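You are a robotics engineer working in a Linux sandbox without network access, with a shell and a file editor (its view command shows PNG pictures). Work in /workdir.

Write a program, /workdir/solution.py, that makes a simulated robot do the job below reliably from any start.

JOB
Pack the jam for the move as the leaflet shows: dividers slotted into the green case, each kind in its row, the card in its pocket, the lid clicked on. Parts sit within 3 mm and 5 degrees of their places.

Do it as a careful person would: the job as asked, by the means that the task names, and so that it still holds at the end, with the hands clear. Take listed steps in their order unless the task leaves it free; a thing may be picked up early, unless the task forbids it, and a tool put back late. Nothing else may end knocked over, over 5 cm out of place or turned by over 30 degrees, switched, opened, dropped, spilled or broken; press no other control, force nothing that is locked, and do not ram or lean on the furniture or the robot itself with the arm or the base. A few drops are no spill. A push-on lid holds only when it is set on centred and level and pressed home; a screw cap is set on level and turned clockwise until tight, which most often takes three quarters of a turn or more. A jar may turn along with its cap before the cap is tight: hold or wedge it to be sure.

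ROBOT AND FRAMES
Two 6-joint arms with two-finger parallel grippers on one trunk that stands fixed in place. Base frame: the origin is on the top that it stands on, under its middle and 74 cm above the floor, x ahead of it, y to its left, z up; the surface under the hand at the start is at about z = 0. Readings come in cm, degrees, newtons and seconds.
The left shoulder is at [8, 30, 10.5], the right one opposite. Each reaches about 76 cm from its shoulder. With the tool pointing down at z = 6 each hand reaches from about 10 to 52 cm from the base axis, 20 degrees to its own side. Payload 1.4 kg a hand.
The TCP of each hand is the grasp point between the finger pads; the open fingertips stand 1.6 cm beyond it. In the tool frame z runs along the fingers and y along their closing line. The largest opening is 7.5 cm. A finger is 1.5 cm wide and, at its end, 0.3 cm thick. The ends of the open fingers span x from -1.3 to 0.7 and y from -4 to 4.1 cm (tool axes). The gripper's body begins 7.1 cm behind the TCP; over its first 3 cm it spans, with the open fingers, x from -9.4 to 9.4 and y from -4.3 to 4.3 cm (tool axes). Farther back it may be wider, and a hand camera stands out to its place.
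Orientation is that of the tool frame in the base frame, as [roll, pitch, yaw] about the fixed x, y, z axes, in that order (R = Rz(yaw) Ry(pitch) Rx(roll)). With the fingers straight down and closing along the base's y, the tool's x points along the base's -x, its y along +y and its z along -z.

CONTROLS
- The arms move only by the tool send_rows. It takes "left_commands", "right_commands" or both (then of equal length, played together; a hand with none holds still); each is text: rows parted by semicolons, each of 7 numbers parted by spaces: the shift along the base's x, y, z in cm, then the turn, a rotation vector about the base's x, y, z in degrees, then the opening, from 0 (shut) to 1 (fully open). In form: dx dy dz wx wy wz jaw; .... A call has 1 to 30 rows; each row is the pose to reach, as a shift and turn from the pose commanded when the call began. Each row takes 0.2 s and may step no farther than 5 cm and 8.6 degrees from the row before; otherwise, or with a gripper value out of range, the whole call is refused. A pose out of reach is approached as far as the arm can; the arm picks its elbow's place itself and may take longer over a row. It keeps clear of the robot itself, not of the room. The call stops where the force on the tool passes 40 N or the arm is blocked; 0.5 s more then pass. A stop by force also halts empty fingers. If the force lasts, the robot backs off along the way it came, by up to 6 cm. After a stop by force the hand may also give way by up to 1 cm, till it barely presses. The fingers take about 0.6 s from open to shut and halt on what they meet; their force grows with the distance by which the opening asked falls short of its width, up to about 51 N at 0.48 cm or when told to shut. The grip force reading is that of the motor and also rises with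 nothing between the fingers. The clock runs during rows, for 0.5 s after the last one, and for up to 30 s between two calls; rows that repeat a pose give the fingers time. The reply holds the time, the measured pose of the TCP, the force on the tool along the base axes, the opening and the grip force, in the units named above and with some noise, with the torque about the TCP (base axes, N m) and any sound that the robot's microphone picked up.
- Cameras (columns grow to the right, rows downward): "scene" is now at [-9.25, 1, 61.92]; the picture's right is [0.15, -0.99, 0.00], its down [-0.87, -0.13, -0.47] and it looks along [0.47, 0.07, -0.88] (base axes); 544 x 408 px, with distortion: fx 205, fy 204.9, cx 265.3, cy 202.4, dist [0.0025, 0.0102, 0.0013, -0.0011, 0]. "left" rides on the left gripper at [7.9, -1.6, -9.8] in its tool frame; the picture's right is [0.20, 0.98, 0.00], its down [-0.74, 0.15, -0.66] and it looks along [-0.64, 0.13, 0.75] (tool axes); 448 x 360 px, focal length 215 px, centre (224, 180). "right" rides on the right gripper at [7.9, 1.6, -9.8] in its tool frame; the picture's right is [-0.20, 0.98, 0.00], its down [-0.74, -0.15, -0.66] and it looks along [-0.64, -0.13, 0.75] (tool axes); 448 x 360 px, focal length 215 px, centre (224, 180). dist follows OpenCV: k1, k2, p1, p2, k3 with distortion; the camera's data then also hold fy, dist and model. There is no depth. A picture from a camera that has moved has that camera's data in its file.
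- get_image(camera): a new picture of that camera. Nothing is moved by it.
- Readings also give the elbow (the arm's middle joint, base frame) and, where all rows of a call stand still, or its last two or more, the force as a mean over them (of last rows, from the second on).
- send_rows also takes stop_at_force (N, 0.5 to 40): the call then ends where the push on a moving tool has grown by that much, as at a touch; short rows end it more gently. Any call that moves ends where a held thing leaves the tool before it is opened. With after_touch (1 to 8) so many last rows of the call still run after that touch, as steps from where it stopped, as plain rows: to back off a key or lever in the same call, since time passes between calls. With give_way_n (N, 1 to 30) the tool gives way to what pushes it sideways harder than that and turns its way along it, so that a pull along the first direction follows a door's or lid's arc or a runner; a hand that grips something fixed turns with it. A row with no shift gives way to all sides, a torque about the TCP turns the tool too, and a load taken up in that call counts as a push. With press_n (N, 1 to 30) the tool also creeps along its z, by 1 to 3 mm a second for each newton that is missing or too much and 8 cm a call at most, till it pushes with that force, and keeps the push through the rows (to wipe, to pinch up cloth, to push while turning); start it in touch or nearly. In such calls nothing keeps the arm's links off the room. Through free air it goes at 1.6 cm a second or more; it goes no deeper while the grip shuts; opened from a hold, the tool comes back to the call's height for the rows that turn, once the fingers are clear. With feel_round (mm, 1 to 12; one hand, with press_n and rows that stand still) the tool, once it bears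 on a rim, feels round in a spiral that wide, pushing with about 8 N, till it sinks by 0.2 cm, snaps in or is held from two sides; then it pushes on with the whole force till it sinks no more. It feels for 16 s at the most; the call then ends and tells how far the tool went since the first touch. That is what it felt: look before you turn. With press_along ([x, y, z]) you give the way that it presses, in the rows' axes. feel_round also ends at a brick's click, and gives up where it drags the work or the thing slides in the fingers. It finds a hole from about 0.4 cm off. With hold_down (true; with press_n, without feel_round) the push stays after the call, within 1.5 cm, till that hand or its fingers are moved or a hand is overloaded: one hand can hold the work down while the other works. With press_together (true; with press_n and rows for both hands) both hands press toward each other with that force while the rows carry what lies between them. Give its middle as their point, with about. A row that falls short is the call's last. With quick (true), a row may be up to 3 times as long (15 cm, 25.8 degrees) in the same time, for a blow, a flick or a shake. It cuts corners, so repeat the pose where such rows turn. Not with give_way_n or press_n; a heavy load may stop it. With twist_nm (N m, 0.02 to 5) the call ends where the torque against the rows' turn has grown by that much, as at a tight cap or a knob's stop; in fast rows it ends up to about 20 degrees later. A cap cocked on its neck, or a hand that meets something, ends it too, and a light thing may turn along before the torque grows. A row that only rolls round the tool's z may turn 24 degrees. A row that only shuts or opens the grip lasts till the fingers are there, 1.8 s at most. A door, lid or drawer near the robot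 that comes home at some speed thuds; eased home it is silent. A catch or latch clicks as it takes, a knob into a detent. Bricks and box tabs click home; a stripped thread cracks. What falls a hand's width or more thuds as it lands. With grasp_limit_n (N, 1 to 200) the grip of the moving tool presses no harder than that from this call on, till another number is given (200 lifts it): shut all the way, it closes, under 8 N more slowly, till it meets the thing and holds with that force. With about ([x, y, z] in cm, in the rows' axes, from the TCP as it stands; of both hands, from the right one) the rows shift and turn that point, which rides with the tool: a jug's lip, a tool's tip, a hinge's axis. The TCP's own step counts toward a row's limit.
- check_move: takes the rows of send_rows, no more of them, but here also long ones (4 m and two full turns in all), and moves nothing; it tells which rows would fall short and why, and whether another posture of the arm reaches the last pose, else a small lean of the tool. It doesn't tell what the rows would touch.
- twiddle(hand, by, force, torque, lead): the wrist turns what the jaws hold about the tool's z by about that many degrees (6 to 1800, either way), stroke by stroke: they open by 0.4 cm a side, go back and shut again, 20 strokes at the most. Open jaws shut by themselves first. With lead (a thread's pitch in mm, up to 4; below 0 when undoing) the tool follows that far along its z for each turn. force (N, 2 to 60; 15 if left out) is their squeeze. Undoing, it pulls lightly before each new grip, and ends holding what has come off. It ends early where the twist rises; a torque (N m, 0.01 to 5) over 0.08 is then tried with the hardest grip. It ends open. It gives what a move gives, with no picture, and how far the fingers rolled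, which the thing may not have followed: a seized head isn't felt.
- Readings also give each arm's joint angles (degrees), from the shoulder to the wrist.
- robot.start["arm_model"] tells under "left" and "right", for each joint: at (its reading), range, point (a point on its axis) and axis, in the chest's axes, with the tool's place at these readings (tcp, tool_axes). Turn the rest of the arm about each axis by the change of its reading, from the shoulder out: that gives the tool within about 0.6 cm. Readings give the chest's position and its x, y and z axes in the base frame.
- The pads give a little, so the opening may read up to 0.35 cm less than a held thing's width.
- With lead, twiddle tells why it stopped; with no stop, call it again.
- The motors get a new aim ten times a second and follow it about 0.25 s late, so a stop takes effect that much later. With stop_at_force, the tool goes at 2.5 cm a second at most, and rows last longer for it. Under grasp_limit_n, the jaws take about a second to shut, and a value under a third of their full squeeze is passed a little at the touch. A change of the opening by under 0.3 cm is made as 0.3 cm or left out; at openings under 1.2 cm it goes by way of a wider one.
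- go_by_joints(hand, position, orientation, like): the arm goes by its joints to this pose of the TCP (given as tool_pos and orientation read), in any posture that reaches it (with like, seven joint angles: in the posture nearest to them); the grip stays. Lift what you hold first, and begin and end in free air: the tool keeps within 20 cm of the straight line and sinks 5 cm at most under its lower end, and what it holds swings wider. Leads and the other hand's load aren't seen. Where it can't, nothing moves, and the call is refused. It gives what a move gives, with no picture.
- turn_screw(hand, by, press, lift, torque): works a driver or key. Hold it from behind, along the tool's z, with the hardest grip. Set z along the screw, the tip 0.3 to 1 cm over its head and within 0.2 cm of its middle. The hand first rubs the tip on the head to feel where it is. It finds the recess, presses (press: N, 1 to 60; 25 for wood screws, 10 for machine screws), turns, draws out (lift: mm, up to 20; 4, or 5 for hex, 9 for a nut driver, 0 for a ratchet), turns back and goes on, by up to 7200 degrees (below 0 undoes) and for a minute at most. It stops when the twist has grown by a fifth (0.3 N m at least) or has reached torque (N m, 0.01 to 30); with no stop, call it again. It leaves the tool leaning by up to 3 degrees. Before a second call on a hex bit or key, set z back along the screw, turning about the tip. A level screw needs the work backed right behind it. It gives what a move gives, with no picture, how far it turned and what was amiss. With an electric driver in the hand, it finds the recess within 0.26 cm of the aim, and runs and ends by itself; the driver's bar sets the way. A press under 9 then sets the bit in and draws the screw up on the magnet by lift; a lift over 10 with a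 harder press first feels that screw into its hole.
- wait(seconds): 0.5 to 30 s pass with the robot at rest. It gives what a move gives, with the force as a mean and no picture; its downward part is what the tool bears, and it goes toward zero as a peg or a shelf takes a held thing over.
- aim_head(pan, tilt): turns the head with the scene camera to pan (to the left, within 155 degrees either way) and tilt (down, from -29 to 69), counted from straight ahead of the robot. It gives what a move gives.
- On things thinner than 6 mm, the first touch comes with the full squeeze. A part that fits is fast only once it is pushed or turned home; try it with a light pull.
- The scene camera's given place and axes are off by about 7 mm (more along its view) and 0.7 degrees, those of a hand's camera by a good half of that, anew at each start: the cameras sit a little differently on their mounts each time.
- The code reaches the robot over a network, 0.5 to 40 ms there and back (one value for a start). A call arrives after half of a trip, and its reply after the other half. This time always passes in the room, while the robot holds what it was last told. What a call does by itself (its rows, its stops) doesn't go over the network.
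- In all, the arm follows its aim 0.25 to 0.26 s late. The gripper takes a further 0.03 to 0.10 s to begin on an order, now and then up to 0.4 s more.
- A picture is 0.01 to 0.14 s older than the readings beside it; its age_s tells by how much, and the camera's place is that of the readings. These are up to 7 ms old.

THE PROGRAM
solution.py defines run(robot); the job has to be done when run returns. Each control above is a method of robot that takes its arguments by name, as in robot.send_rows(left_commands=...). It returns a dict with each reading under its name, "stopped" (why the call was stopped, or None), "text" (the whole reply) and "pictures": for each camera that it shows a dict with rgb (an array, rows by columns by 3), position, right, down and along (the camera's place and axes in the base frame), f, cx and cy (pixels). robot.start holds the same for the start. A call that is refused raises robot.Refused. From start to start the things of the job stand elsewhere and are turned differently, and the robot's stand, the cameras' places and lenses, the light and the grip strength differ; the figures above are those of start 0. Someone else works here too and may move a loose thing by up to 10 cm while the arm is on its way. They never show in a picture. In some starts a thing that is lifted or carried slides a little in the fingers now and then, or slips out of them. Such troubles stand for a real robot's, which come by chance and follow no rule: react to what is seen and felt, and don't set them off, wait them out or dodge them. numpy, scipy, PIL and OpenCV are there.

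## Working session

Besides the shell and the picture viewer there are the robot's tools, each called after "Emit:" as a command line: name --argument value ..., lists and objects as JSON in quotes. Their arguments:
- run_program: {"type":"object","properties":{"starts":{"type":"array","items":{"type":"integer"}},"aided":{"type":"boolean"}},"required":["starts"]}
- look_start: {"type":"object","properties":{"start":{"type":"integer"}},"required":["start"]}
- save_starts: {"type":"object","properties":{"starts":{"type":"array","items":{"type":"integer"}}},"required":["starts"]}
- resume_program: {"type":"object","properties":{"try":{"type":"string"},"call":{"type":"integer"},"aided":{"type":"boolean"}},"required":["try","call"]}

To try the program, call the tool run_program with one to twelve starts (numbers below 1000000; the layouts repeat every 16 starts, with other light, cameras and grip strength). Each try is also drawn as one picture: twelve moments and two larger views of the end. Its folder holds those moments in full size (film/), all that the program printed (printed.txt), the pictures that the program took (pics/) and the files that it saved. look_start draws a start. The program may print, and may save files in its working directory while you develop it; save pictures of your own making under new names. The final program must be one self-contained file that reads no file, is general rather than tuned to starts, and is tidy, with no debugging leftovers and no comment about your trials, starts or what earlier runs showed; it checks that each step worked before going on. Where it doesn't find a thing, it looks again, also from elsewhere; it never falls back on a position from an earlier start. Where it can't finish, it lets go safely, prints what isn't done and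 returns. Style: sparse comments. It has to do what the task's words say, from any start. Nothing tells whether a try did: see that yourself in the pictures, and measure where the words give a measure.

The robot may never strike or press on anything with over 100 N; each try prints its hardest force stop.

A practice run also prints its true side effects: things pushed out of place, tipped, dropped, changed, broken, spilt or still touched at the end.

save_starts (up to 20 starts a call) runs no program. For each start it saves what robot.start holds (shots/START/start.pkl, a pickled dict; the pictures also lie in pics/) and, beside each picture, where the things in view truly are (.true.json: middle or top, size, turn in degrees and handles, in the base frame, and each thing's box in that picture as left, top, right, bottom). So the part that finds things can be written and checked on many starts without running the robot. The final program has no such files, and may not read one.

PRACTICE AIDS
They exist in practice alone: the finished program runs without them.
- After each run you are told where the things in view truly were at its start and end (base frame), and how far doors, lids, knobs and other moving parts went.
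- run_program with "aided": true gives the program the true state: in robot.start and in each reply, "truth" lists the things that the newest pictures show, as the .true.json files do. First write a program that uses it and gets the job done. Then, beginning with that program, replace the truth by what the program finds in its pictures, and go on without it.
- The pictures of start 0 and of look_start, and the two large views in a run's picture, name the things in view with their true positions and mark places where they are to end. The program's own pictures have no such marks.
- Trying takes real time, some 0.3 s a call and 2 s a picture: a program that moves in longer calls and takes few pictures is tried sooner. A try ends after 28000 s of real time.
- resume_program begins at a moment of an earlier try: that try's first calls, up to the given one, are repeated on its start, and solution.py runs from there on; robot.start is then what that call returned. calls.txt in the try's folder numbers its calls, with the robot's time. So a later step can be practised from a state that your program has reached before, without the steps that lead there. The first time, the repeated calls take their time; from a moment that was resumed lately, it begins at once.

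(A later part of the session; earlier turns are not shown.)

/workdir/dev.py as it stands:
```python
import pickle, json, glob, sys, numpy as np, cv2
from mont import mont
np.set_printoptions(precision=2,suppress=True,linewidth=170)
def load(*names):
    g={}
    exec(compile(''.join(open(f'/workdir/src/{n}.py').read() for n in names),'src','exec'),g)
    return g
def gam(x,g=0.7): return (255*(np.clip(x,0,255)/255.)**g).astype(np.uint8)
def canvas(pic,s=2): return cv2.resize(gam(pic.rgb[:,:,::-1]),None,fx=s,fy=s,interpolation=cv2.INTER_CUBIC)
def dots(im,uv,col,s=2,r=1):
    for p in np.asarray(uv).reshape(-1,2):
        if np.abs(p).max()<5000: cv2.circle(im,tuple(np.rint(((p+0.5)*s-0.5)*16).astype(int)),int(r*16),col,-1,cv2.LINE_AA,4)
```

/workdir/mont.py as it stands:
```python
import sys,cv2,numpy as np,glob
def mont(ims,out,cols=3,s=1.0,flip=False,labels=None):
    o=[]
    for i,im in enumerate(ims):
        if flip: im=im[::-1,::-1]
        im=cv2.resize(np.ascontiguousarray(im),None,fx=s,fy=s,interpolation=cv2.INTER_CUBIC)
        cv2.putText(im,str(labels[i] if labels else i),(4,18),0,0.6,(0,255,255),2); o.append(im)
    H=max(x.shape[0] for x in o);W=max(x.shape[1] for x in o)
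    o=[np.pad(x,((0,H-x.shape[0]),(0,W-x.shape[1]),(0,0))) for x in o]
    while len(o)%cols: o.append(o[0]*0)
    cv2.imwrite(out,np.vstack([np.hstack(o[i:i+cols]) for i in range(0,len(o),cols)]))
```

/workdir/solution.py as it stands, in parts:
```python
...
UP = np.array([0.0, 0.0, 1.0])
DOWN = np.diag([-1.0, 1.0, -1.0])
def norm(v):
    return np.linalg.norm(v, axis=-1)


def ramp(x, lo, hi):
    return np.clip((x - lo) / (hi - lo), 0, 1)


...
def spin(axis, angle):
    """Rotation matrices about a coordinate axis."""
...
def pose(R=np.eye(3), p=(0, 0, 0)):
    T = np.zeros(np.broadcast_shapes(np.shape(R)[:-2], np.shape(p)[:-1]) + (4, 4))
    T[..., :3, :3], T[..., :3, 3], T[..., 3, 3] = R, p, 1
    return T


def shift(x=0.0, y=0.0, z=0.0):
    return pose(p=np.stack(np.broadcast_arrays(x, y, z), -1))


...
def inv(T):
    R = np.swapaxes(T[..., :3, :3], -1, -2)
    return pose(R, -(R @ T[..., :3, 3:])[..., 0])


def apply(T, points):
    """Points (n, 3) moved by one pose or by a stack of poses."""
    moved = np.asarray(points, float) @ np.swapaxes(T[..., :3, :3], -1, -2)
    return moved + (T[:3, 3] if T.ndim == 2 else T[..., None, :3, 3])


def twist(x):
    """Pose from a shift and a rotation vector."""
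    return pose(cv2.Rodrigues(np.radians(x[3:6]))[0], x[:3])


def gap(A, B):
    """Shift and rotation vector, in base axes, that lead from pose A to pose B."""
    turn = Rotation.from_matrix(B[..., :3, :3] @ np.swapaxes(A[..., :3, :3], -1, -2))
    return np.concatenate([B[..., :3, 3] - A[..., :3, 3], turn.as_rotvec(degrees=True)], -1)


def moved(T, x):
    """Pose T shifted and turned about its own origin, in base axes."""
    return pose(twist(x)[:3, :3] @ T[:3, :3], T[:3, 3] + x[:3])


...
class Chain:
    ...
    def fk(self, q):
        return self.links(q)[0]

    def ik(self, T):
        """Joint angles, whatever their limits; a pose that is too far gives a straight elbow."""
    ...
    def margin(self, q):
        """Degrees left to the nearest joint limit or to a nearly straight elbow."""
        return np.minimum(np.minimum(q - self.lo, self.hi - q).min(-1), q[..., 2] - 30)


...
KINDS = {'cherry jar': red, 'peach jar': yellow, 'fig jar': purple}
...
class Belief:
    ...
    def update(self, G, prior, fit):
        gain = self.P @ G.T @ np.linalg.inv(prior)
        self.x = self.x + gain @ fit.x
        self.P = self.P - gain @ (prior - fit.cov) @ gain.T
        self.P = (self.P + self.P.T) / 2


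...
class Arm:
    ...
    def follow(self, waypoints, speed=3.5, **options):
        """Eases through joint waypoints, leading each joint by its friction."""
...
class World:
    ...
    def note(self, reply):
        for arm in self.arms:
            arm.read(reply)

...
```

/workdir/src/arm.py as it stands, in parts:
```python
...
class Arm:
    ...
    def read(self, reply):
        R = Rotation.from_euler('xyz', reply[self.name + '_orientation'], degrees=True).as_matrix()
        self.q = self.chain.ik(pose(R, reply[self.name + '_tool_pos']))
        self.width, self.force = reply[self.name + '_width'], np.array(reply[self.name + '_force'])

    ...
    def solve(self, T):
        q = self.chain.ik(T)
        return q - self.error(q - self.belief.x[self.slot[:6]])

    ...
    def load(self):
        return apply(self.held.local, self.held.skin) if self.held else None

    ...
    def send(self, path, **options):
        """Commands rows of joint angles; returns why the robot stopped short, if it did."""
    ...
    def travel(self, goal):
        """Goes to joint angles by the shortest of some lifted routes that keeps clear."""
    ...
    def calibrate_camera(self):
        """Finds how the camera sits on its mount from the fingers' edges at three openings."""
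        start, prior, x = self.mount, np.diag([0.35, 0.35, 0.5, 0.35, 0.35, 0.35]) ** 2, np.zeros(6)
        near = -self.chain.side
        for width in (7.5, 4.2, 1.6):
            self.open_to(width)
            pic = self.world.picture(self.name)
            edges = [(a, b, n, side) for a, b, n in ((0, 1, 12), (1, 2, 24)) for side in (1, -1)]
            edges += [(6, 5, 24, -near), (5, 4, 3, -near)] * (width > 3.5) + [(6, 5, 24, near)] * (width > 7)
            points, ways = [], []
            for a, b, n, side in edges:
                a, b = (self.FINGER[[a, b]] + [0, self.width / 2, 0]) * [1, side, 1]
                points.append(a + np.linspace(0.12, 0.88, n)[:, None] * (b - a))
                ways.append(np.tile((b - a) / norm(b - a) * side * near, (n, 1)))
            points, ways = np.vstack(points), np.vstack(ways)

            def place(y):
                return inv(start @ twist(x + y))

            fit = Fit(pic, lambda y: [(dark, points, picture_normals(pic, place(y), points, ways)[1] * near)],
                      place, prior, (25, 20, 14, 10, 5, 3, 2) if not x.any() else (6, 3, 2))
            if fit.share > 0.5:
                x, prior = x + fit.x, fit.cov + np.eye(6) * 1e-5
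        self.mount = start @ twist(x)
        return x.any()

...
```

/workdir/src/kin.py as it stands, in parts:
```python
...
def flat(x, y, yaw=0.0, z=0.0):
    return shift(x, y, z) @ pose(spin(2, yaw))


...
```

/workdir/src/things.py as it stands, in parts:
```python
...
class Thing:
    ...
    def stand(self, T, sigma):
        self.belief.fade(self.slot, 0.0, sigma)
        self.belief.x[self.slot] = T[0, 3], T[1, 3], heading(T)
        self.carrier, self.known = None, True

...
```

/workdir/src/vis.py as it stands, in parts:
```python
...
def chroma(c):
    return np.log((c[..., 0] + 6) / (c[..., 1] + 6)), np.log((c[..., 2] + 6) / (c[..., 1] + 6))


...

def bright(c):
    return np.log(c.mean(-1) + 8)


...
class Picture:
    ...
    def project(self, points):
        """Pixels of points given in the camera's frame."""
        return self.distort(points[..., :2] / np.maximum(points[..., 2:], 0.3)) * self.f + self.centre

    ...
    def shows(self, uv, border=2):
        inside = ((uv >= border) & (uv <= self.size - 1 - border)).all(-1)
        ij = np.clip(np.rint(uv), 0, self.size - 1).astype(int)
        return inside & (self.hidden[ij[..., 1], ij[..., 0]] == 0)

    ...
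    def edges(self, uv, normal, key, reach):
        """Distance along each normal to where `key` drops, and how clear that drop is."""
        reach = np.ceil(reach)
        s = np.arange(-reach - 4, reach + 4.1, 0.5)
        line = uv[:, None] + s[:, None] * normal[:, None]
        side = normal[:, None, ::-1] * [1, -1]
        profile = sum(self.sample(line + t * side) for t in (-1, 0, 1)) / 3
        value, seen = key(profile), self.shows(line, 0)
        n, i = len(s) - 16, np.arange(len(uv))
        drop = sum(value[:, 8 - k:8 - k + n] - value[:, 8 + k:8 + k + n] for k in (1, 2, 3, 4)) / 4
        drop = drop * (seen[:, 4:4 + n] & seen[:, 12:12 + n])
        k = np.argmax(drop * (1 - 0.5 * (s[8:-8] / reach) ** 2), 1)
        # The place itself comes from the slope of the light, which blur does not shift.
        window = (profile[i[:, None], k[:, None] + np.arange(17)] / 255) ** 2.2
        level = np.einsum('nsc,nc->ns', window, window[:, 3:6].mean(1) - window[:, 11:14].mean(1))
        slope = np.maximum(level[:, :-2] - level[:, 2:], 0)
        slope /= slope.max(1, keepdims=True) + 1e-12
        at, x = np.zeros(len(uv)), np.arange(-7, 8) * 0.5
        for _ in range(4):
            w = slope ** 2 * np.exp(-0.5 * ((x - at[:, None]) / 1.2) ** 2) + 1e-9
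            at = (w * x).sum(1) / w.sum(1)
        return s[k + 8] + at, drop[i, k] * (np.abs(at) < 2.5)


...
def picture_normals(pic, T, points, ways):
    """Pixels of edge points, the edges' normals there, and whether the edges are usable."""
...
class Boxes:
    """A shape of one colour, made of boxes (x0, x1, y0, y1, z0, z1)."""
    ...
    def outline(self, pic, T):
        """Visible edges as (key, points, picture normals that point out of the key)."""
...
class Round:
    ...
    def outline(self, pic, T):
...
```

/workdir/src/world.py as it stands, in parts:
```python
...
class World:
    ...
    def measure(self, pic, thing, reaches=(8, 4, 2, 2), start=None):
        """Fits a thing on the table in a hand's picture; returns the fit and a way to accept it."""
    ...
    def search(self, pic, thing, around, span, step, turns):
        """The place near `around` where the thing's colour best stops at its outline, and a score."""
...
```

View /workdir/v/a.png

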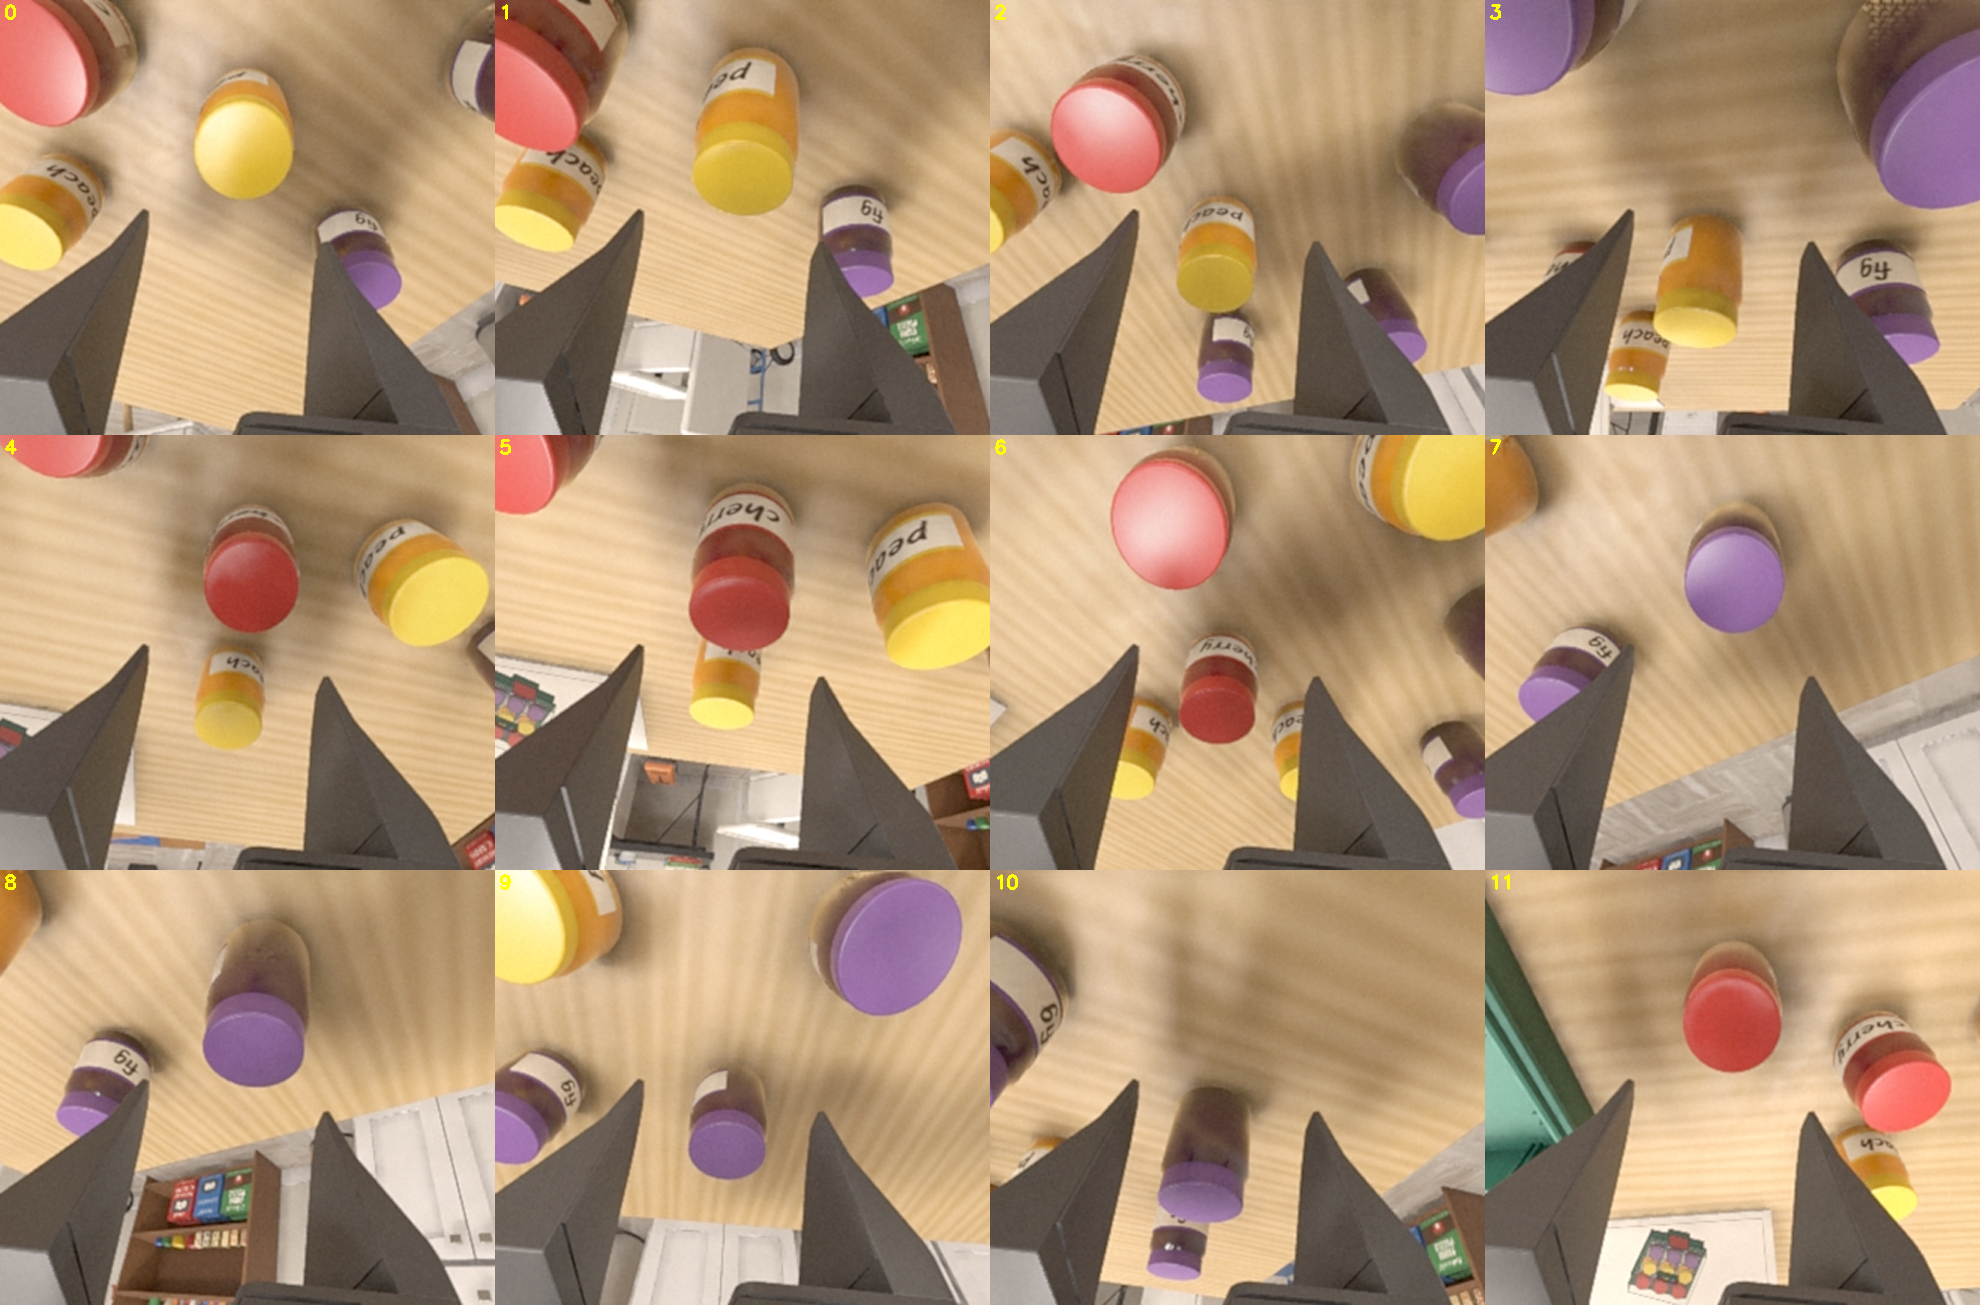

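View /workdir/v/b.png

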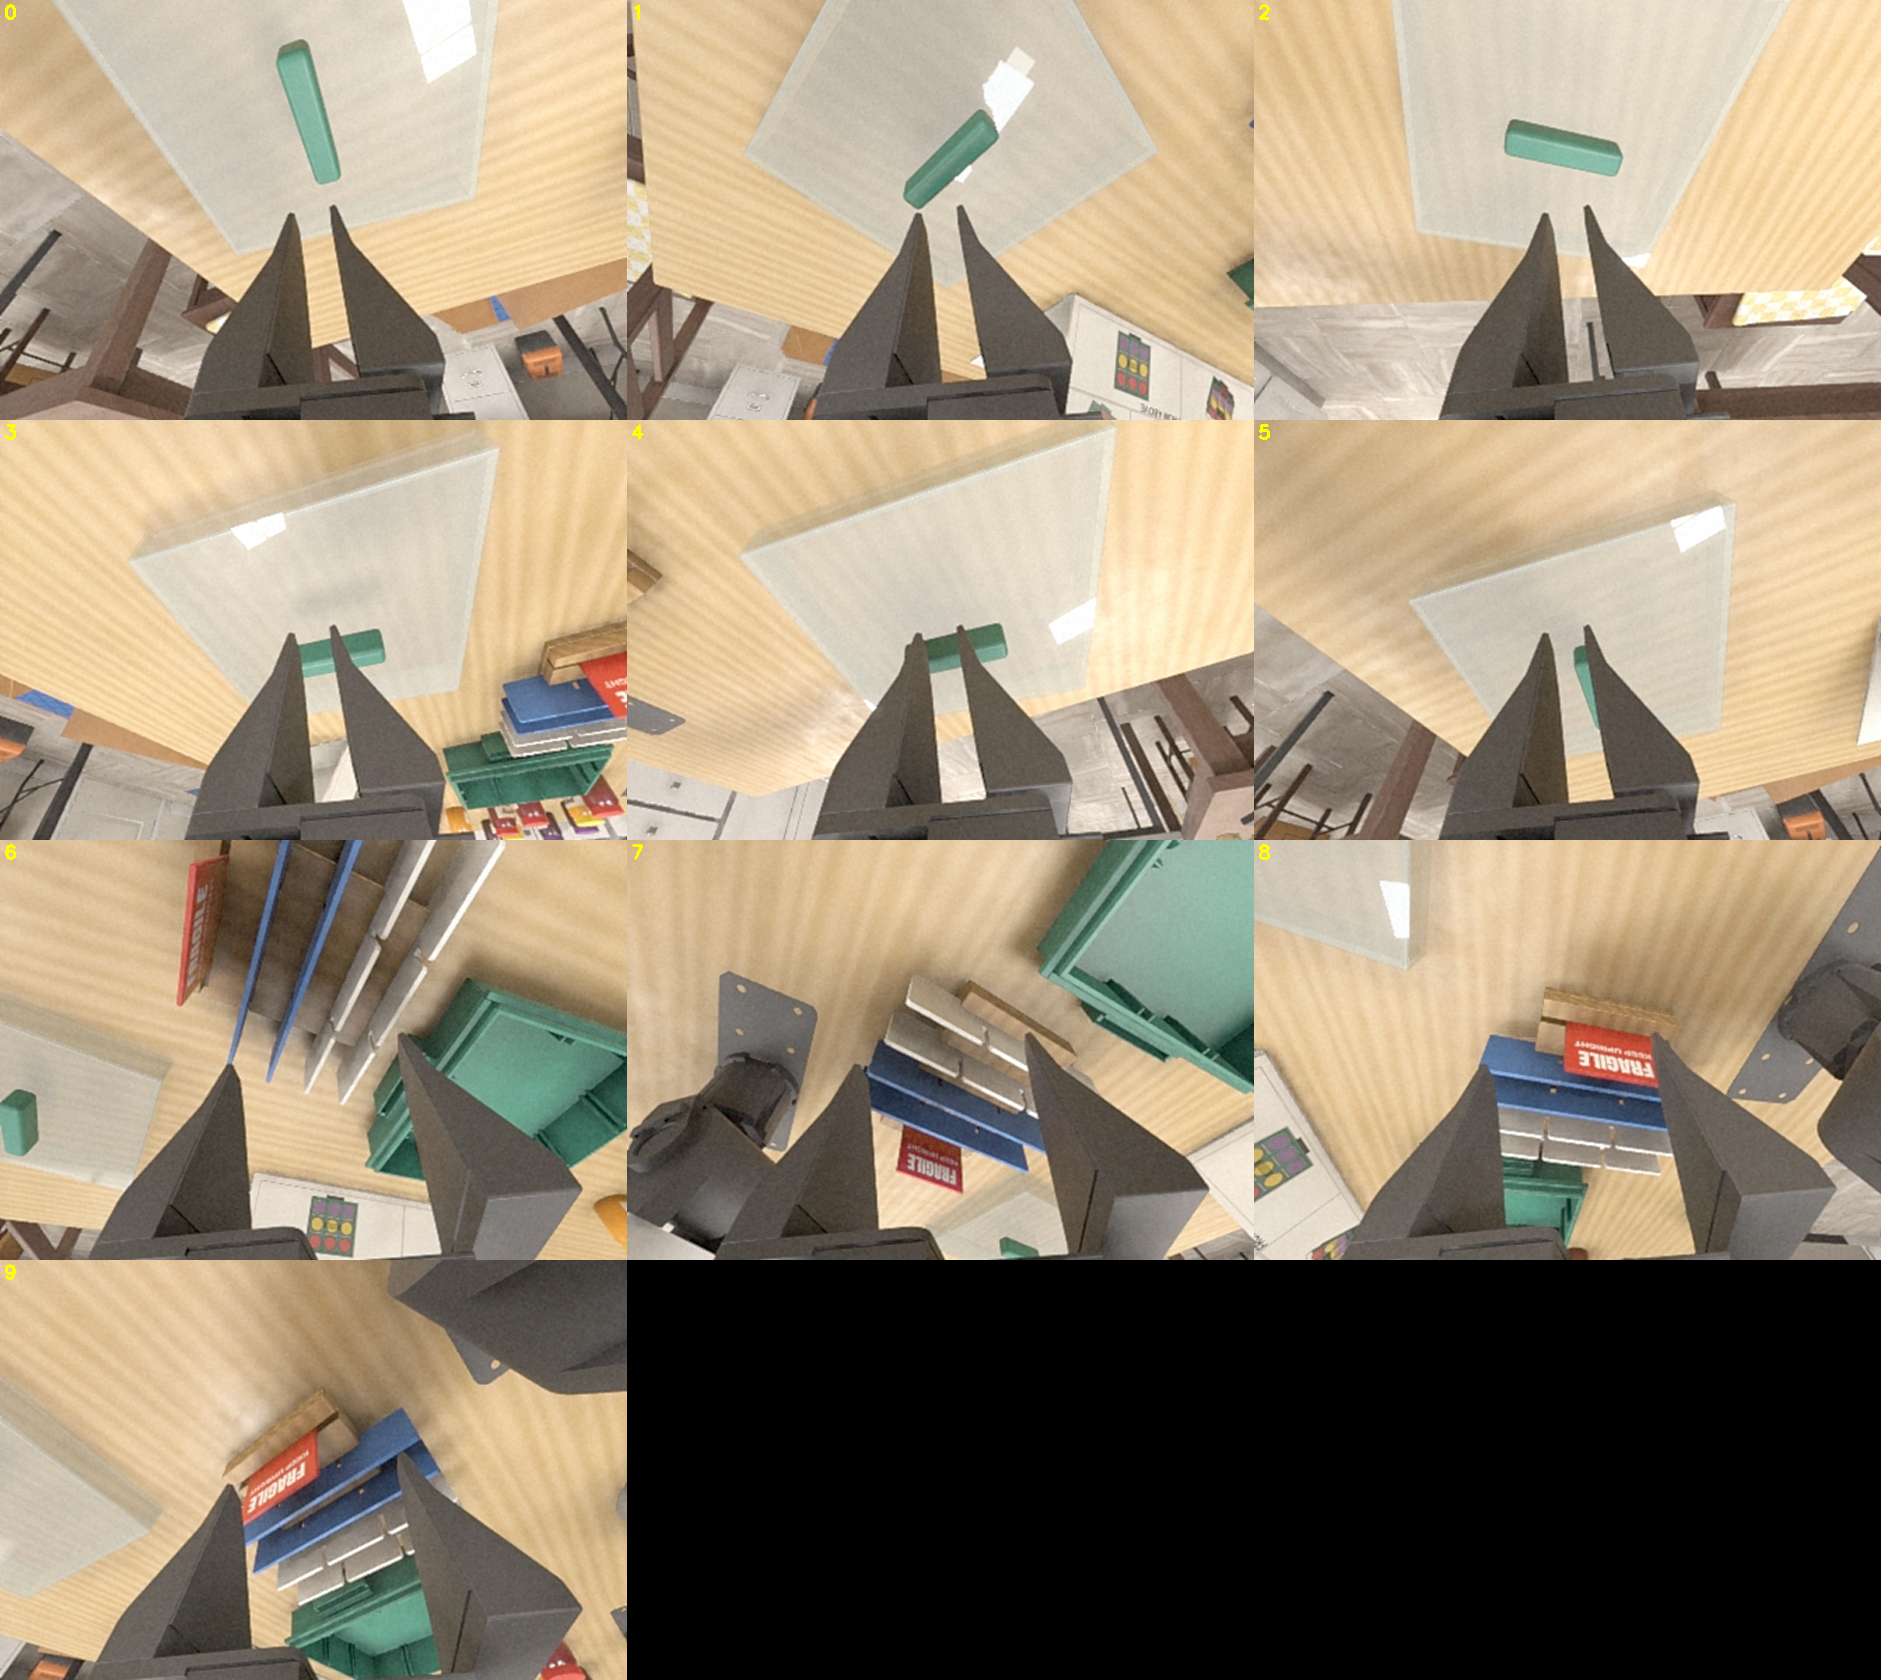

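```bash
cd /workdir; python - <<'E'
import re
s=open('src/vis.py').read()
s=s.replace("""        value, seen = key(profile), self.shows(line, 0)
        n, i = len(s) - 16, np.arange(len(uv))
        drop = sum(value[:, 8 - k:8 - k + n] - value[:, 8 + k:8 + k + n] for k in (1, 2, 3, 4)) / 4
""","""        value, seen = key(profile), self.shows(line, 0)
        n, i = len(s) - 16, np.arange(len(uv))
        drop = sum(value[:, 8 - k:8 - k + n] - value[:, 8 + k:8 + k + n] for k in (1, 2, 3, 4)) / 4
        drop = norm(drop) if drop.ndim == 3 else drop
""")
s=s.replace('''def bright(c):''','''def hue(c):
    """Any change of this marks an edge."""
    return np.stack(chroma(c) + (0.5 * bright(c),), -1) * 1.5


def bright(c):''')
open('src/vis.py','w').write(s)
s=open('src/arm.py').read()
s=s.replace("* side * near, (n, 1))","* side, (n, 1))").replace("points, ways)[1] * near)]","points, ways)[1])]")
open('src/arm.py','w').write(s)
E
cat > t5.py <<'E'
from dev import *
globals().update(load('kin','vis','things'))
from scipy.optimize import least_squares
D=pickle.load(open('runs/008_start12/log.pkl','rb'))
def P(l):
    p=Picture.__new__(Picture); vars(p).update(l['pic']); p.rgb=p.rgb.astype(np.float32); return p
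def ba(L,model,p0,reaches,name):
    p=np.array(p0,float); xs=np.zeros((len(L),6)); sig=np.array([.25,.25,.08,.25,.25,.4]); pics=[P(l) for l in L]
    Tx=lambda i,x:inv(pics[i].T)@L[i]['T']@twist(x)
    for reach in reaches:
        obs=[]
        for i,pic in enumerate(pics):
            o=[]
            for key,f,n in model(pic,Tx(i,xs[i]),p):
                if len(n)==0: continue
                uv=pic.project(apply(Tx(i,xs[i]),f(p))); d,st=pic.edges(uv,n,key,reach); o.append((f,n,(uv*n).sum(1)+d,ramp(st,.08,.3)))
            obs.append(o)
        def res(v):
            pp=v[:len(p)]; X=v[len(p):].reshape(-1,6)
            return np.concatenate([w*((pics[i].project(apply(Tx(i,X[i]),f(pp)))*n).sum(1)-t) for i,o in enumerate(obs) for f,n,t,w in o]+[(X/sig).ravel()*.5,(pp-p0)*1])
        o=least_squares(res,np.r_[p,xs.ravel()],loss='soft_l1',f_scale=.4,max_nfev=8); p=o.x[:len(p)]; xs=o.x[len(p):].reshape(-1,6)
    print(name,p.round(3),np.median(np.abs(o.fun))*1.48,xs.mean(0),xs.std(0)); ims=[]
    for i,pic in enumerate(pics):
        im=canvas(pic,3); U=[]
        for key,f,n in model(pic,Tx(i,xs[i]),p): U.append(pic.project(apply(Tx(i,xs[i]),f(p)))); dots(im,U[-1],(255,0,0),3,1.2)
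        c=(np.vstack(U)[:60].mean(0)*3).astype(int); c=np.clip(c,160,[1180,900]); ims.append(im[c[1]-160:c[1]+160,c[0]-160:c[0]+160])
    return ims
def jar(key):
  def m(pic,T,p):
    eye=inv(T)[:3,3]; out=spin(2,np.arange(0,360,6))[:,:,0]; G=[]
    for k,ri,zi,sel,sg in((key,0,None,out@eye<2.25-.3,1),(hue,1,2,out@eye>2.25+.5,1),(hue,3,None,out@eye>2.25+1.5,1)):
        f=lambda p,o=out[sel],ri=ri,zi=zi:o*p[ri]+UP*(6.75 if zi is None else p[zi])
        uv,n,ok=picture_normals(pic,T,f(p),np.cross(UP,out[sel])); n*=np.sign((n*(uv-pic.project(apply(T,UP*6.2)))).sum(1))[:,None]
        G.append((k,lambda p,f=f,ok=ok:f(p)[ok],n[ok]))
    return G
  return m
ims=[]
for n,k in KINDS.items(): ims+=ba([l for l in D['log'] if l['tag']==n],jar(k),[2.22,2.25,5.6,2.2],(6,3,2,2),n)[:4]
def boxm(mk,key,us=None):
  def m(pic,T,p):
    B=Boxes(mk(p),key,.4,usable=us); k,pts,n=B.outline(pic,T)[0]; lo,hi=B.lo[0],B.hi[0]; u=(pts-lo)/(hi-lo)
    def f(p):
        b=np.array(mk(p))[0]; return b[0::2]+u*(b[1::2]-b[0::2])
    return [(k,f,n)]
  return m
L=[l for l in D['log'] if l['tag']=='lid']
ims+=ba(L,boxm(lambda p:[(-p[0],p[0],-p[1],p[1],p[2],p[3])],green),[3,.7,3.6,5.6],(8,5,3,2),'handle')[:4]
ims+=ba(L,boxm(lambda p:[(-p[0],p[0],-p[0],p[0],0,p[1])],pale,lambda p:p[:,2]>2),[9.6,3.6],(10,5,3,2),'lid')[:2]
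mont(ims,'v/a.png',6,1)
E
python t5.py
cat > src/ex4.py <<'E'
def run(robot):
    w=World(robot); L,a=w.arms
    a.travel(a.solve(pose(DOWN,(34,-15,12)))); q=a.command.copy(); q0=a.q.copy()
    def go(c,n=1,tag=''):
        a.send(np.array([c]*n)); print(tag,(c-q).round(2),'->',(a.q-q).round(2),a.force)
    for i in range(4): go(q,1,'hold')
    for i in range(2): w.note(robot.wait(seconds=3)); print('wait',(a.q-q).round(2))
    for d in list(np.arange(.1,1.05,.1))+list(np.arange(.9,-.5,-.1)): go(q+d)
    for d in (1,0,-1,0,1,0,-1,0): go(q+d,4,'big')
    for amp in (.9,.9,.6,.6):
        c=q+np.random.normal(0,.5,6); k=np.arange(12)
        a.send(c+(amp*(1-k/11)*(-1)**(k//2))[:,None]*np.ones(6)); print('dither',amp,(a.q-c).round(2))
E
cat src/{kin,vis,things,arm,world,dbg,ex4}.py > solution.py
```

```text
cherry jar [2.17 2.26 6.82 2.22] 0.31088725789487964 [ 0.08 -0.11 -0.04 -0.35 -0.54 -0.  ] [0.24 0.48 0.08 1.29 0.8  0.  ]
peach jar [2.17 2.18 6.74 2.19] 0.24137183447450802 [-0.52 -0.24 -0.05  1.08  0.04  0.  ] [0.12 0.08 0.06 0.63 0.03 0.  ]
fig jar [2.18 2.18 5.56 2.29] 0.2743119879289315 [-0.33  0.56 -0.12  0.33 -0.17  0.  ] [0.13 0.2  0.19 0.51 0.26 0.  ]
handle [3.4  0.73 3.14 5.13] 0.18806508137653857 [-0.07  0.43 -0.    0.23  0.04 -0.19] [0.09 0.16 0.04 0.59 0.04 0.2 ]
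lid [9.52 2.87] 0.22210993874587415 [-0.1   0.36  0.   -0.53  0.23 -0.21] [0.08 0.13 0.06 0.36 0.13 0.22]
```

Emit:
run_program --starts '[12]'

```text
start 12: the program ran to its end; ended at 51 s after 43 calls; force stops 0; side effects: none; picture: runs/009_start12/film.png
truly, at the start (base frame, cm): jam case middle [30.8, -1.0, 2.6], turned -1.0 degrees; white divider middle [23.4, -15.0, 3.0], turned 175.0 degrees; blue divider middle [22.9, -20.9, 3.0], turned 175.0 degrees; white divider middle [23.2, -17.9, 3.0], turned 175.0 degrees; blue divider middle [22.6, -23.9, 3.0], turned 175.0 degrees; fragile card middle [22.3, -26.9, 4.2], turned 175.0 degrees; cherry jam jar middle [29.4, 21.0, 3.4], turned 129.0 degrees; cherry jam jar middle [18.3, 18.6, 3.4], turned -166.0 degrees; cherry jam jar middle [34.5, 29.4, 3.4], turned -64.0 degrees; peach jam jar middle [43.7, 29.7, 3.4], turned -126.0 degrees; peach jam jar middle [19.9, 26.3, 3.4], turned 78.0 degrees; peach jam jar middle [33.5, 38.4, 3.4], turned -8.0 degrees; fig jam jar middle [24.5, 48.6, 3.4], turned 90.0 degrees; fig jam jar middle [37.3, 48.9, 3.4], turned -77.0 degrees; clear lid middle [42.5, -41.5, 2.8], turned -13.0 degrees; slotted block middle [22.9, -20.9, 1.1], turned -95.0 degrees
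truly, at the end (base frame, cm): jam case middle [30.8, -1.0, 2.6], turned -1.0 degrees; white divider middle [23.4, -15.0, 3.0], turned 175.0 degrees; blue divider middle [22.9, -20.9, 3.0], turned 175.0 degrees; white divider middle [23.2, -17.9, 3.0], turned 175.0 degrees; blue divider middle [22.6, -23.9, 3.0], turned 175.0 degrees; fragile card middle [22.3, -26.9, 4.2], turned 175.0 degrees; cherry jam jar middle [29.4, 21.0, 3.4], turned 129.0 degrees; cherry jam jar middle [18.3, 18.6, 3.4], turned -166.0 degrees; cherry jam jar middle [34.5, 29.4, 3.4], turned -64.0 degrees; peach jam jar middle [43.7, 29.7, 3.4], turned -126.0 degrees; peach jam jar middle [19.9, 26.3, 3.4], turned 78.0 degrees; peach jam jar middle [33.5, 38.4, 3.4], turned -8.0 degrees; fig jam jar middle [24.5, 48.6, 3.4], turned 90.0 degrees; fig jam jar middle [37.3, 48.9, 3.4], turned -77.0 degrees; clear lid middle [42.5, -41.5, 2.8], turned -13.0 degrees; slotted block middle [22.9, -20.9, 1.1], turned -95.0 degrees
8  0.35  0.56  0.29  0.07 -0.01] [ 0.9 -0.3  0.2]
 [0.5 0.5 0.5 0.5 0.5 0.5] -> [0.37 0.45 0.47 0.5  0.3  0.48] [0.7 0.3 0.2]
 [0.6 0.6 0.6 0.6 0.6 0.6] -> [0.5  0.47 0.64 0.63 0.25 0.61] [-0.2  0.2  0.1]
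 [0.7 0.7 0.7 0.7 0.7 0.7] -> [0.56 0.47 0.75 0.56 0.34 0.67] [0.1 1.  0.5]
 [0.8 0.8 0.8 0.8 0.8 0.8] -> [0.42 0.56 0.77 0.64 0.25 0.63] [-0.2 -1.2  0.5]
 [0.9 0.9 0.9 0.9 0.9 0.9] -> [0.71 0.91 0.68 1.04 0.7  0.82] [-1.7  0.4 -1.1]
 [1. 1. 1. 1. 1. 1.] -> [0.93 0.88 0.85 0.99 0.65 1.03] [0.8 0.2 0.4]
 [0.9 0.9 0.9 0.9 0.9 0.9] -> [0.96 0.92 0.83 1.02 0.74 1.06] [0.4 0.7 0. ]
 [0.8 0.8 0.8 0.8 0.8 0.8] -> [0.91 0.86 0.86 0.69 0.69 1.01] [0.7 1.7 0. ]
 [0.7 0.7 0.7 0.7 0.7 0.7] -> [0.76 0.86 0.91 0.73 0.65 0.96] [-1.4  0.   0.3]
 [0.6 0.6 0.6 0.6 0.6 0.6] -> [0.64 0.8  0.8  0.72 0.52 0.84] [ 0.6  0.8 -0.5]
 [0.5 0.5 0.5 0.5 0.5 0.5] -> [0.61 0.81 0.82 0.6  0.56 0.82] [-0.4  0.4 -0.7]
 [0.4 0.4 0.4 0.4 0.4 0.4] -> [0.41 0.87 0.11 0.76 0.47 0.72] [-0.4  0.5  0. ]
 [0.3 0.3 0.3 0.3 0.3 0.3] -> [0.38 0.8  0.1  0.57 0.39 0.29] [0.6 0.3 0.5]
 [0.2 0.2 0.2 0.2 0.2 0.2] -> [0.35 0.67 0.17 0.41 0.38 0.36] [-0.3 -1.  -0.3]
 [0.1 0.1 0.1 0.1 0.1 0.1] -> [0.13 0.75 0.11 0.39 0.38 0.24] [-0.7  0.5 -0.5]
 [0. 0. 0. 0. 0. 0.] -> [-0.02  0.26  0.15  0.03  0.1   0.19] [ 0.2  0.2 -0.3]
 [-0.1 -0.1 -0.1 -0.1 -0.1 -0.1] -> [-0.12  0.25 -0.12  0.13  0.19  0.09] [ 0.8  0.7 -1.3]
 [-0.2 -0.2 -0.2 -0.2 -0.2 -0.2] -> [-0.11  0.27 -0.37  0.13  0.18  0.1 ] [-1.1  0.3 -1.6]
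 [-0.3 -0.3 -0.3 -0.3 -0.3 -0.3] -> [-0.25 -0.04 -0.3  -0.06 -0.28 -0.14] [ 0.7  1.2 -0.5]
 [-0.4 -0.4 -0.4 -0.4 -0.4 -0.4] -> [-0.28 -0.05 -0.55  0.01 -0.19 -0.17] [0.5 1.1 0. ]
big [1. 1. 1. 1. 1. 1.] -> [0.7  0.75 0.56 1.04 0.84 0.61] [0.4 0.4 0.4]
big [0. 0. 0. 0. 0. 0.] -> [ 0.13  0.6  -0.33  0.4   0.11  0.14] [ 0.5  0.6 -1.5]
big [-1. -1. -1. -1. -1. -1.] -> [-0.79 -0.03 -1.77 -0.06 -0.6  -0.6 ] [-0.3  0.4 -0.6]
big [0. 0. 0. 0. 0. 0.] -> [-0.16 -0.02 -0.77  0.34 -0.14 -0.15] [0.  0.1 0.4]
big [1. 1. 1. 1. 1. 1.] -> [ 1.01  1.17 -0.06  1.34  0.57  0.82] [-0.8 -0.6  0.5]
big [0. 0. 0. 0. 0. 0.] -> [ 0.51  0.15  0.15 -0.08  0.1   0.42] [ 0.1 -0.2 -0.8]
big [-1. -1. -1. -1. -1. -1.] -> [-0.5  -0.65 -1.   -0.66 -0.6  -0.41] [0.  0.  0.2]
big [0. 0. 0. 0. 0. 0.] -> [-0.06 -0.28 -0.7   0.44 -0.1  -0.05] [ 0.  -0.3  0.3]
dither 0.9 [-0.14  0.05 -0.07 -0.11 -0.09 -0.23]
dither 0.9 [-0.07 -0.18 -0.04  0.14  0.05 -0.17]
dither 0.6 [-0.07  0.11  0.07 -0.01  0.05 -0.29]
dither 0.6 [-0.11  0.04  0.17 -0.07  0.02 -0.16]
```

View /workdir/v/a.png

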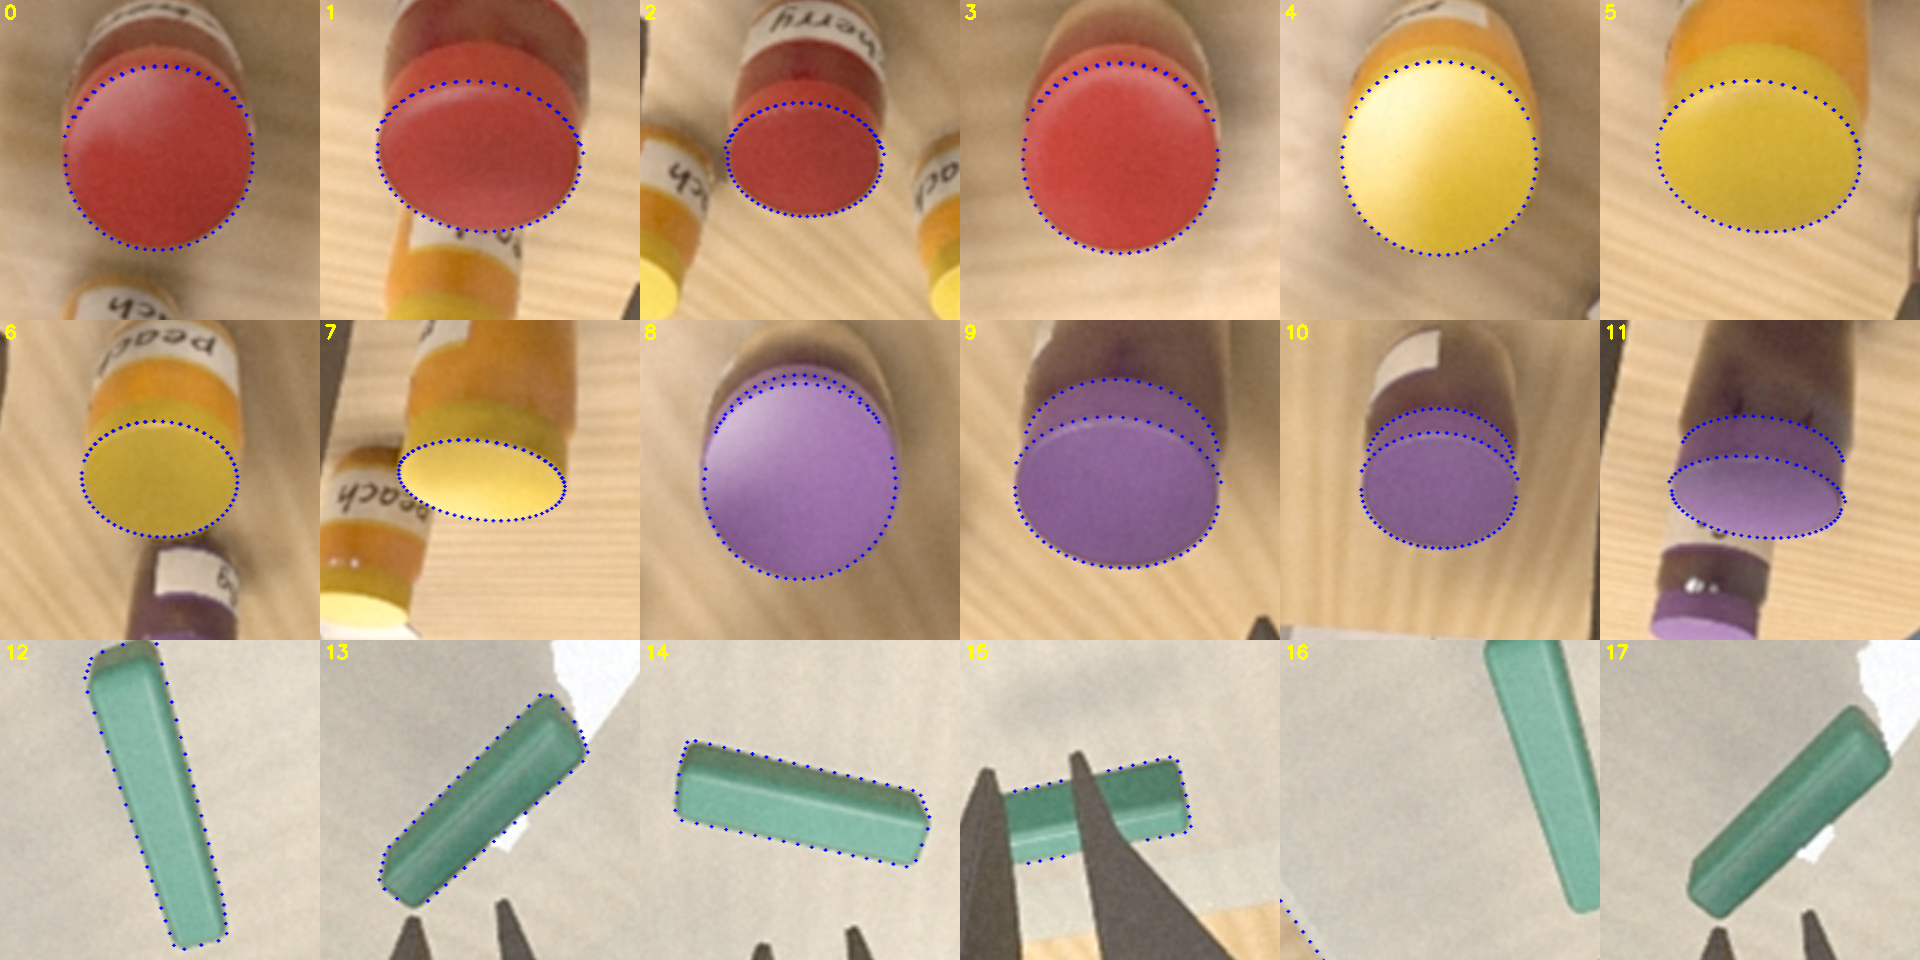

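```bash
cd /workdir; head -11 runs/009_start12/printed.txt; python - <<'E'
import pickle
for i in (0,1,2,12,20,33): 
    s=pickle.load(open(f'shots/{i}/start.pkl','rb')); print([(s['pictures'][h]['f'],s['pictures'][h]['cx'],s['pictures'][h]['rgb'].shape) for h in('left','right')])
E
cat > t6.py <<'E'
from dev import *
import time,cProfile,pstats
globals().update(load('kin','vis','things','arm','world'))
class Rb: start=pickle.load(open('shots/12/start.pkl','rb'))
w=World(Rb()); tr=json.load(open('shots/12/pics/000_scene.true.json'))['things']
for j in w.things: j.stand(flat(*np.random.uniform(10,40,2)),(1,1,1))
a=w.arms[1]; a.send=lambda p,**k:None
def f():
    for i in range(5): a.travel(a.solve(pose(DOWN,(24,-15,15))))
    pic=Picture(Rb.start['pictures']['right']); pic.arm=a
    w.case.stand(flat(40,-30),(1,1,1))
    w.measure(pic,w.case); w.search(pic,w.case,w.case.T,5,.5,range(-9,10,3))
cProfile.run('f()','/tmp/p'); pstats.Stats('/tmp/p').sort_stats('cumtime').print_stats(14)
E
python t6.py | tail -22 | cut -c1-130
```

```text
hold [0. 0. 0. 0. 0. 0.] -> [-0.47  0.78 -1.27  0.81 -0.39 -0.36] [-1.4  0.7 -0.6]
hold [0. 0. 0. 0. 0. 0.] -> [-0.33  0.77 -1.26  0.81 -0.4  -0.42] [-0.1 -0.6 -0.2]
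hold [0. 0. 0. 0. 0. 0.] -> [-0.33  0.77 -1.26  0.81 -0.4  -0.42] [ 0.3  1.1 -0.5]
hold [0. 0. 0. 0. 0. 0.] -> [-0.33  0.77 -1.26  0.81 -0.4  -0.42] [ 0.9 -0.3 -0.6]
wait [-0.33  0.77 -1.28  0.83 -0.4  -0.42]
wait [-0.32  0.75 -1.25  0.83 -0.4  -0.41]
 [0.1 0.1 0.1 0.1 0.1 0.1] -> [-0.15  0.6  -0.92  0.63 -0.17 -0.34] [0.8 0.7 1.7]
 [0.2 0.2 0.2 0.2 0.2 0.2] -> [ 0.01  0.57 -0.3   0.4  -0.12 -0.18] [0.3 0.3 0.6]
 [0.3 0.3 0.3 0.3 0.3 0.3] -> [ 0.19  0.62 -0.33  0.6   0.11 -0.1 ] [ 0.6 -0.7  0.5]
 [0.4 0.4 0.4 0.4 0.4 0.4] -> [ 0.28  0.35  0.56  0.29  0.07 -0.01] [ 0.9 -0.3  0.2]
 [0.5 0.5 0.5 0.5 0.5 0.5] -> [0.37 0.45 0.47 0.5  0.3  0.48] [0.7 0.3 0.2]
[(214.9, 224.0, (360, 448, 3)), (214.9, 224.0, (360, 448, 3))]
[(214.9, 224.0, (360, 448, 3)), (214.9, 224.0, (360, 448, 3))]
[(214.9, 224.0, (360, 448, 3)), (214.9, 224.0, (360, 448, 3))]
[(214.9, 224.0, (360, 448, 3)), (214.9, 224.0, (360, 448, 3))]
[(214.9, 224.0, (360, 448, 3)), (214.9, 224.0, (360, 448, 3))]
[(214.9, 224.0, (360, 448, 3)), (214.9, 224.0, (360, 448, 3))]
         82113 function calls (82105 primitive calls) in 0.262 seconds

   Ordered by: cumulative time
   List reduced from 224 to 14 due to restriction <14>

   ncalls  tottime  percall  cumtime  percall filename:lineno(function)
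        1    0.000    0.000    0.262    0.262 {built-in method builtins.exec}
        1    0.000    0.000    0.262    0.262 <string>:1(<module>)
        1    0.000    0.000    0.262    0.262 /workdir/t6.py:8(f)
        1    0.001    0.001    0.124    0.124 src:828(search)
       11    0.001    0.000    0.081    0.007 src:787(outlines)
        5    0.000    0.000    0.070    0.014 src:665(travel)
        1    0.000    0.000    0.065    0.065 src:806(measure)
        1    0.001    0.001    0.064    0.064 src:272(__init__)
       11    0.002    0.000    0.063    0.006 src:344(outline)
     1364    0.058    0.000    0.058    0.000 {method 'reduce' of 'numpy.ufunc' objects}
       10    0.001    0.000    0.057    0.006 src:590(clearance)
       55    0.015    0.000    0.054    0.001 src:330(hits)
       20    0.006    0.000    0.049    0.002 src:769(room)
       21    0.008    0.000    0.037    0.002 src:841(<genexpr>)
```

```bash
cd /workdir; cat > src/ex4.py <<'E'
def run(robot):
    w=World(robot); L,a=w.arms; ch=a.chain; rng=np.random.default_rng(0); res={}
    rd=lambda:ch.fk(a.q)
    def goal():
        while True:
            T=flat(rng.uniform(22,38),rng.uniform(-30,-5),rng.uniform(-70,90))@pose(spin(1,-rng.uniform(0,20))@DOWN,(0,0,rng.uniform(13.5,15)))
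            if ch.margin(ch.ik(T))>4: return T
    def rec(k,T): res.setdefault(k,[]).append(gap(T,rd()))
    def shake(c,n,amp,per=2,sg=np.ones(6)):
        k=np.arange(n); return c+(amp*(1-k/(n-1))*(-1)**(k//per))[:,None]*sg
    for rep in range(7):
        for mode in 'ABCD':
            T=goal(); a.follow(ch.ik(T)[None],4); rec('arrive',T); aim=T
            for it in range(4):
                if mode in 'AD': aim=moved(a.aim,gap(rd(),T)*(1 if mode=='A' else .9))
                elif it: aim=moved(aim,gap(rd(),T)*.7)
                c=ch.ik(aim)
                if mode=='A': a.send(c[None])
                if mode=='D': a.send(np.linspace(a.command,c,6)[1:])
                if mode=='B': a.send(shake(c,8,.7))
                if mode=='C': a.send(shake(c,6,.6,1,np.array([1,1,-1,1,1,1])))
                rec(mode+str(it),T)
            lead=rep%2; T0=rd(); A0=a.aim
            for st in range(3):
                T1=shift(z=-(st+1))@T0
                path=ch.ik(shift(z=-st-np.linspace(0,1,4)[1:])@(A0 if not lead else T0))
                if lead: path=path+a.FRICTION*np.tanh((path[-1]-ch.ik(T0))/.2)
                a.send(path); rec('down lead%d %d'%(lead,st),T1)
    for k,v in res.items():
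        v=np.array(v); print(k,'mean',v.mean(0),'rms',np.sqrt((v**2).mean(0)))
E
cat src/{kin,vis,things,arm,world,dbg,ex4}.py > solution.py
```

```text
(no output)
```

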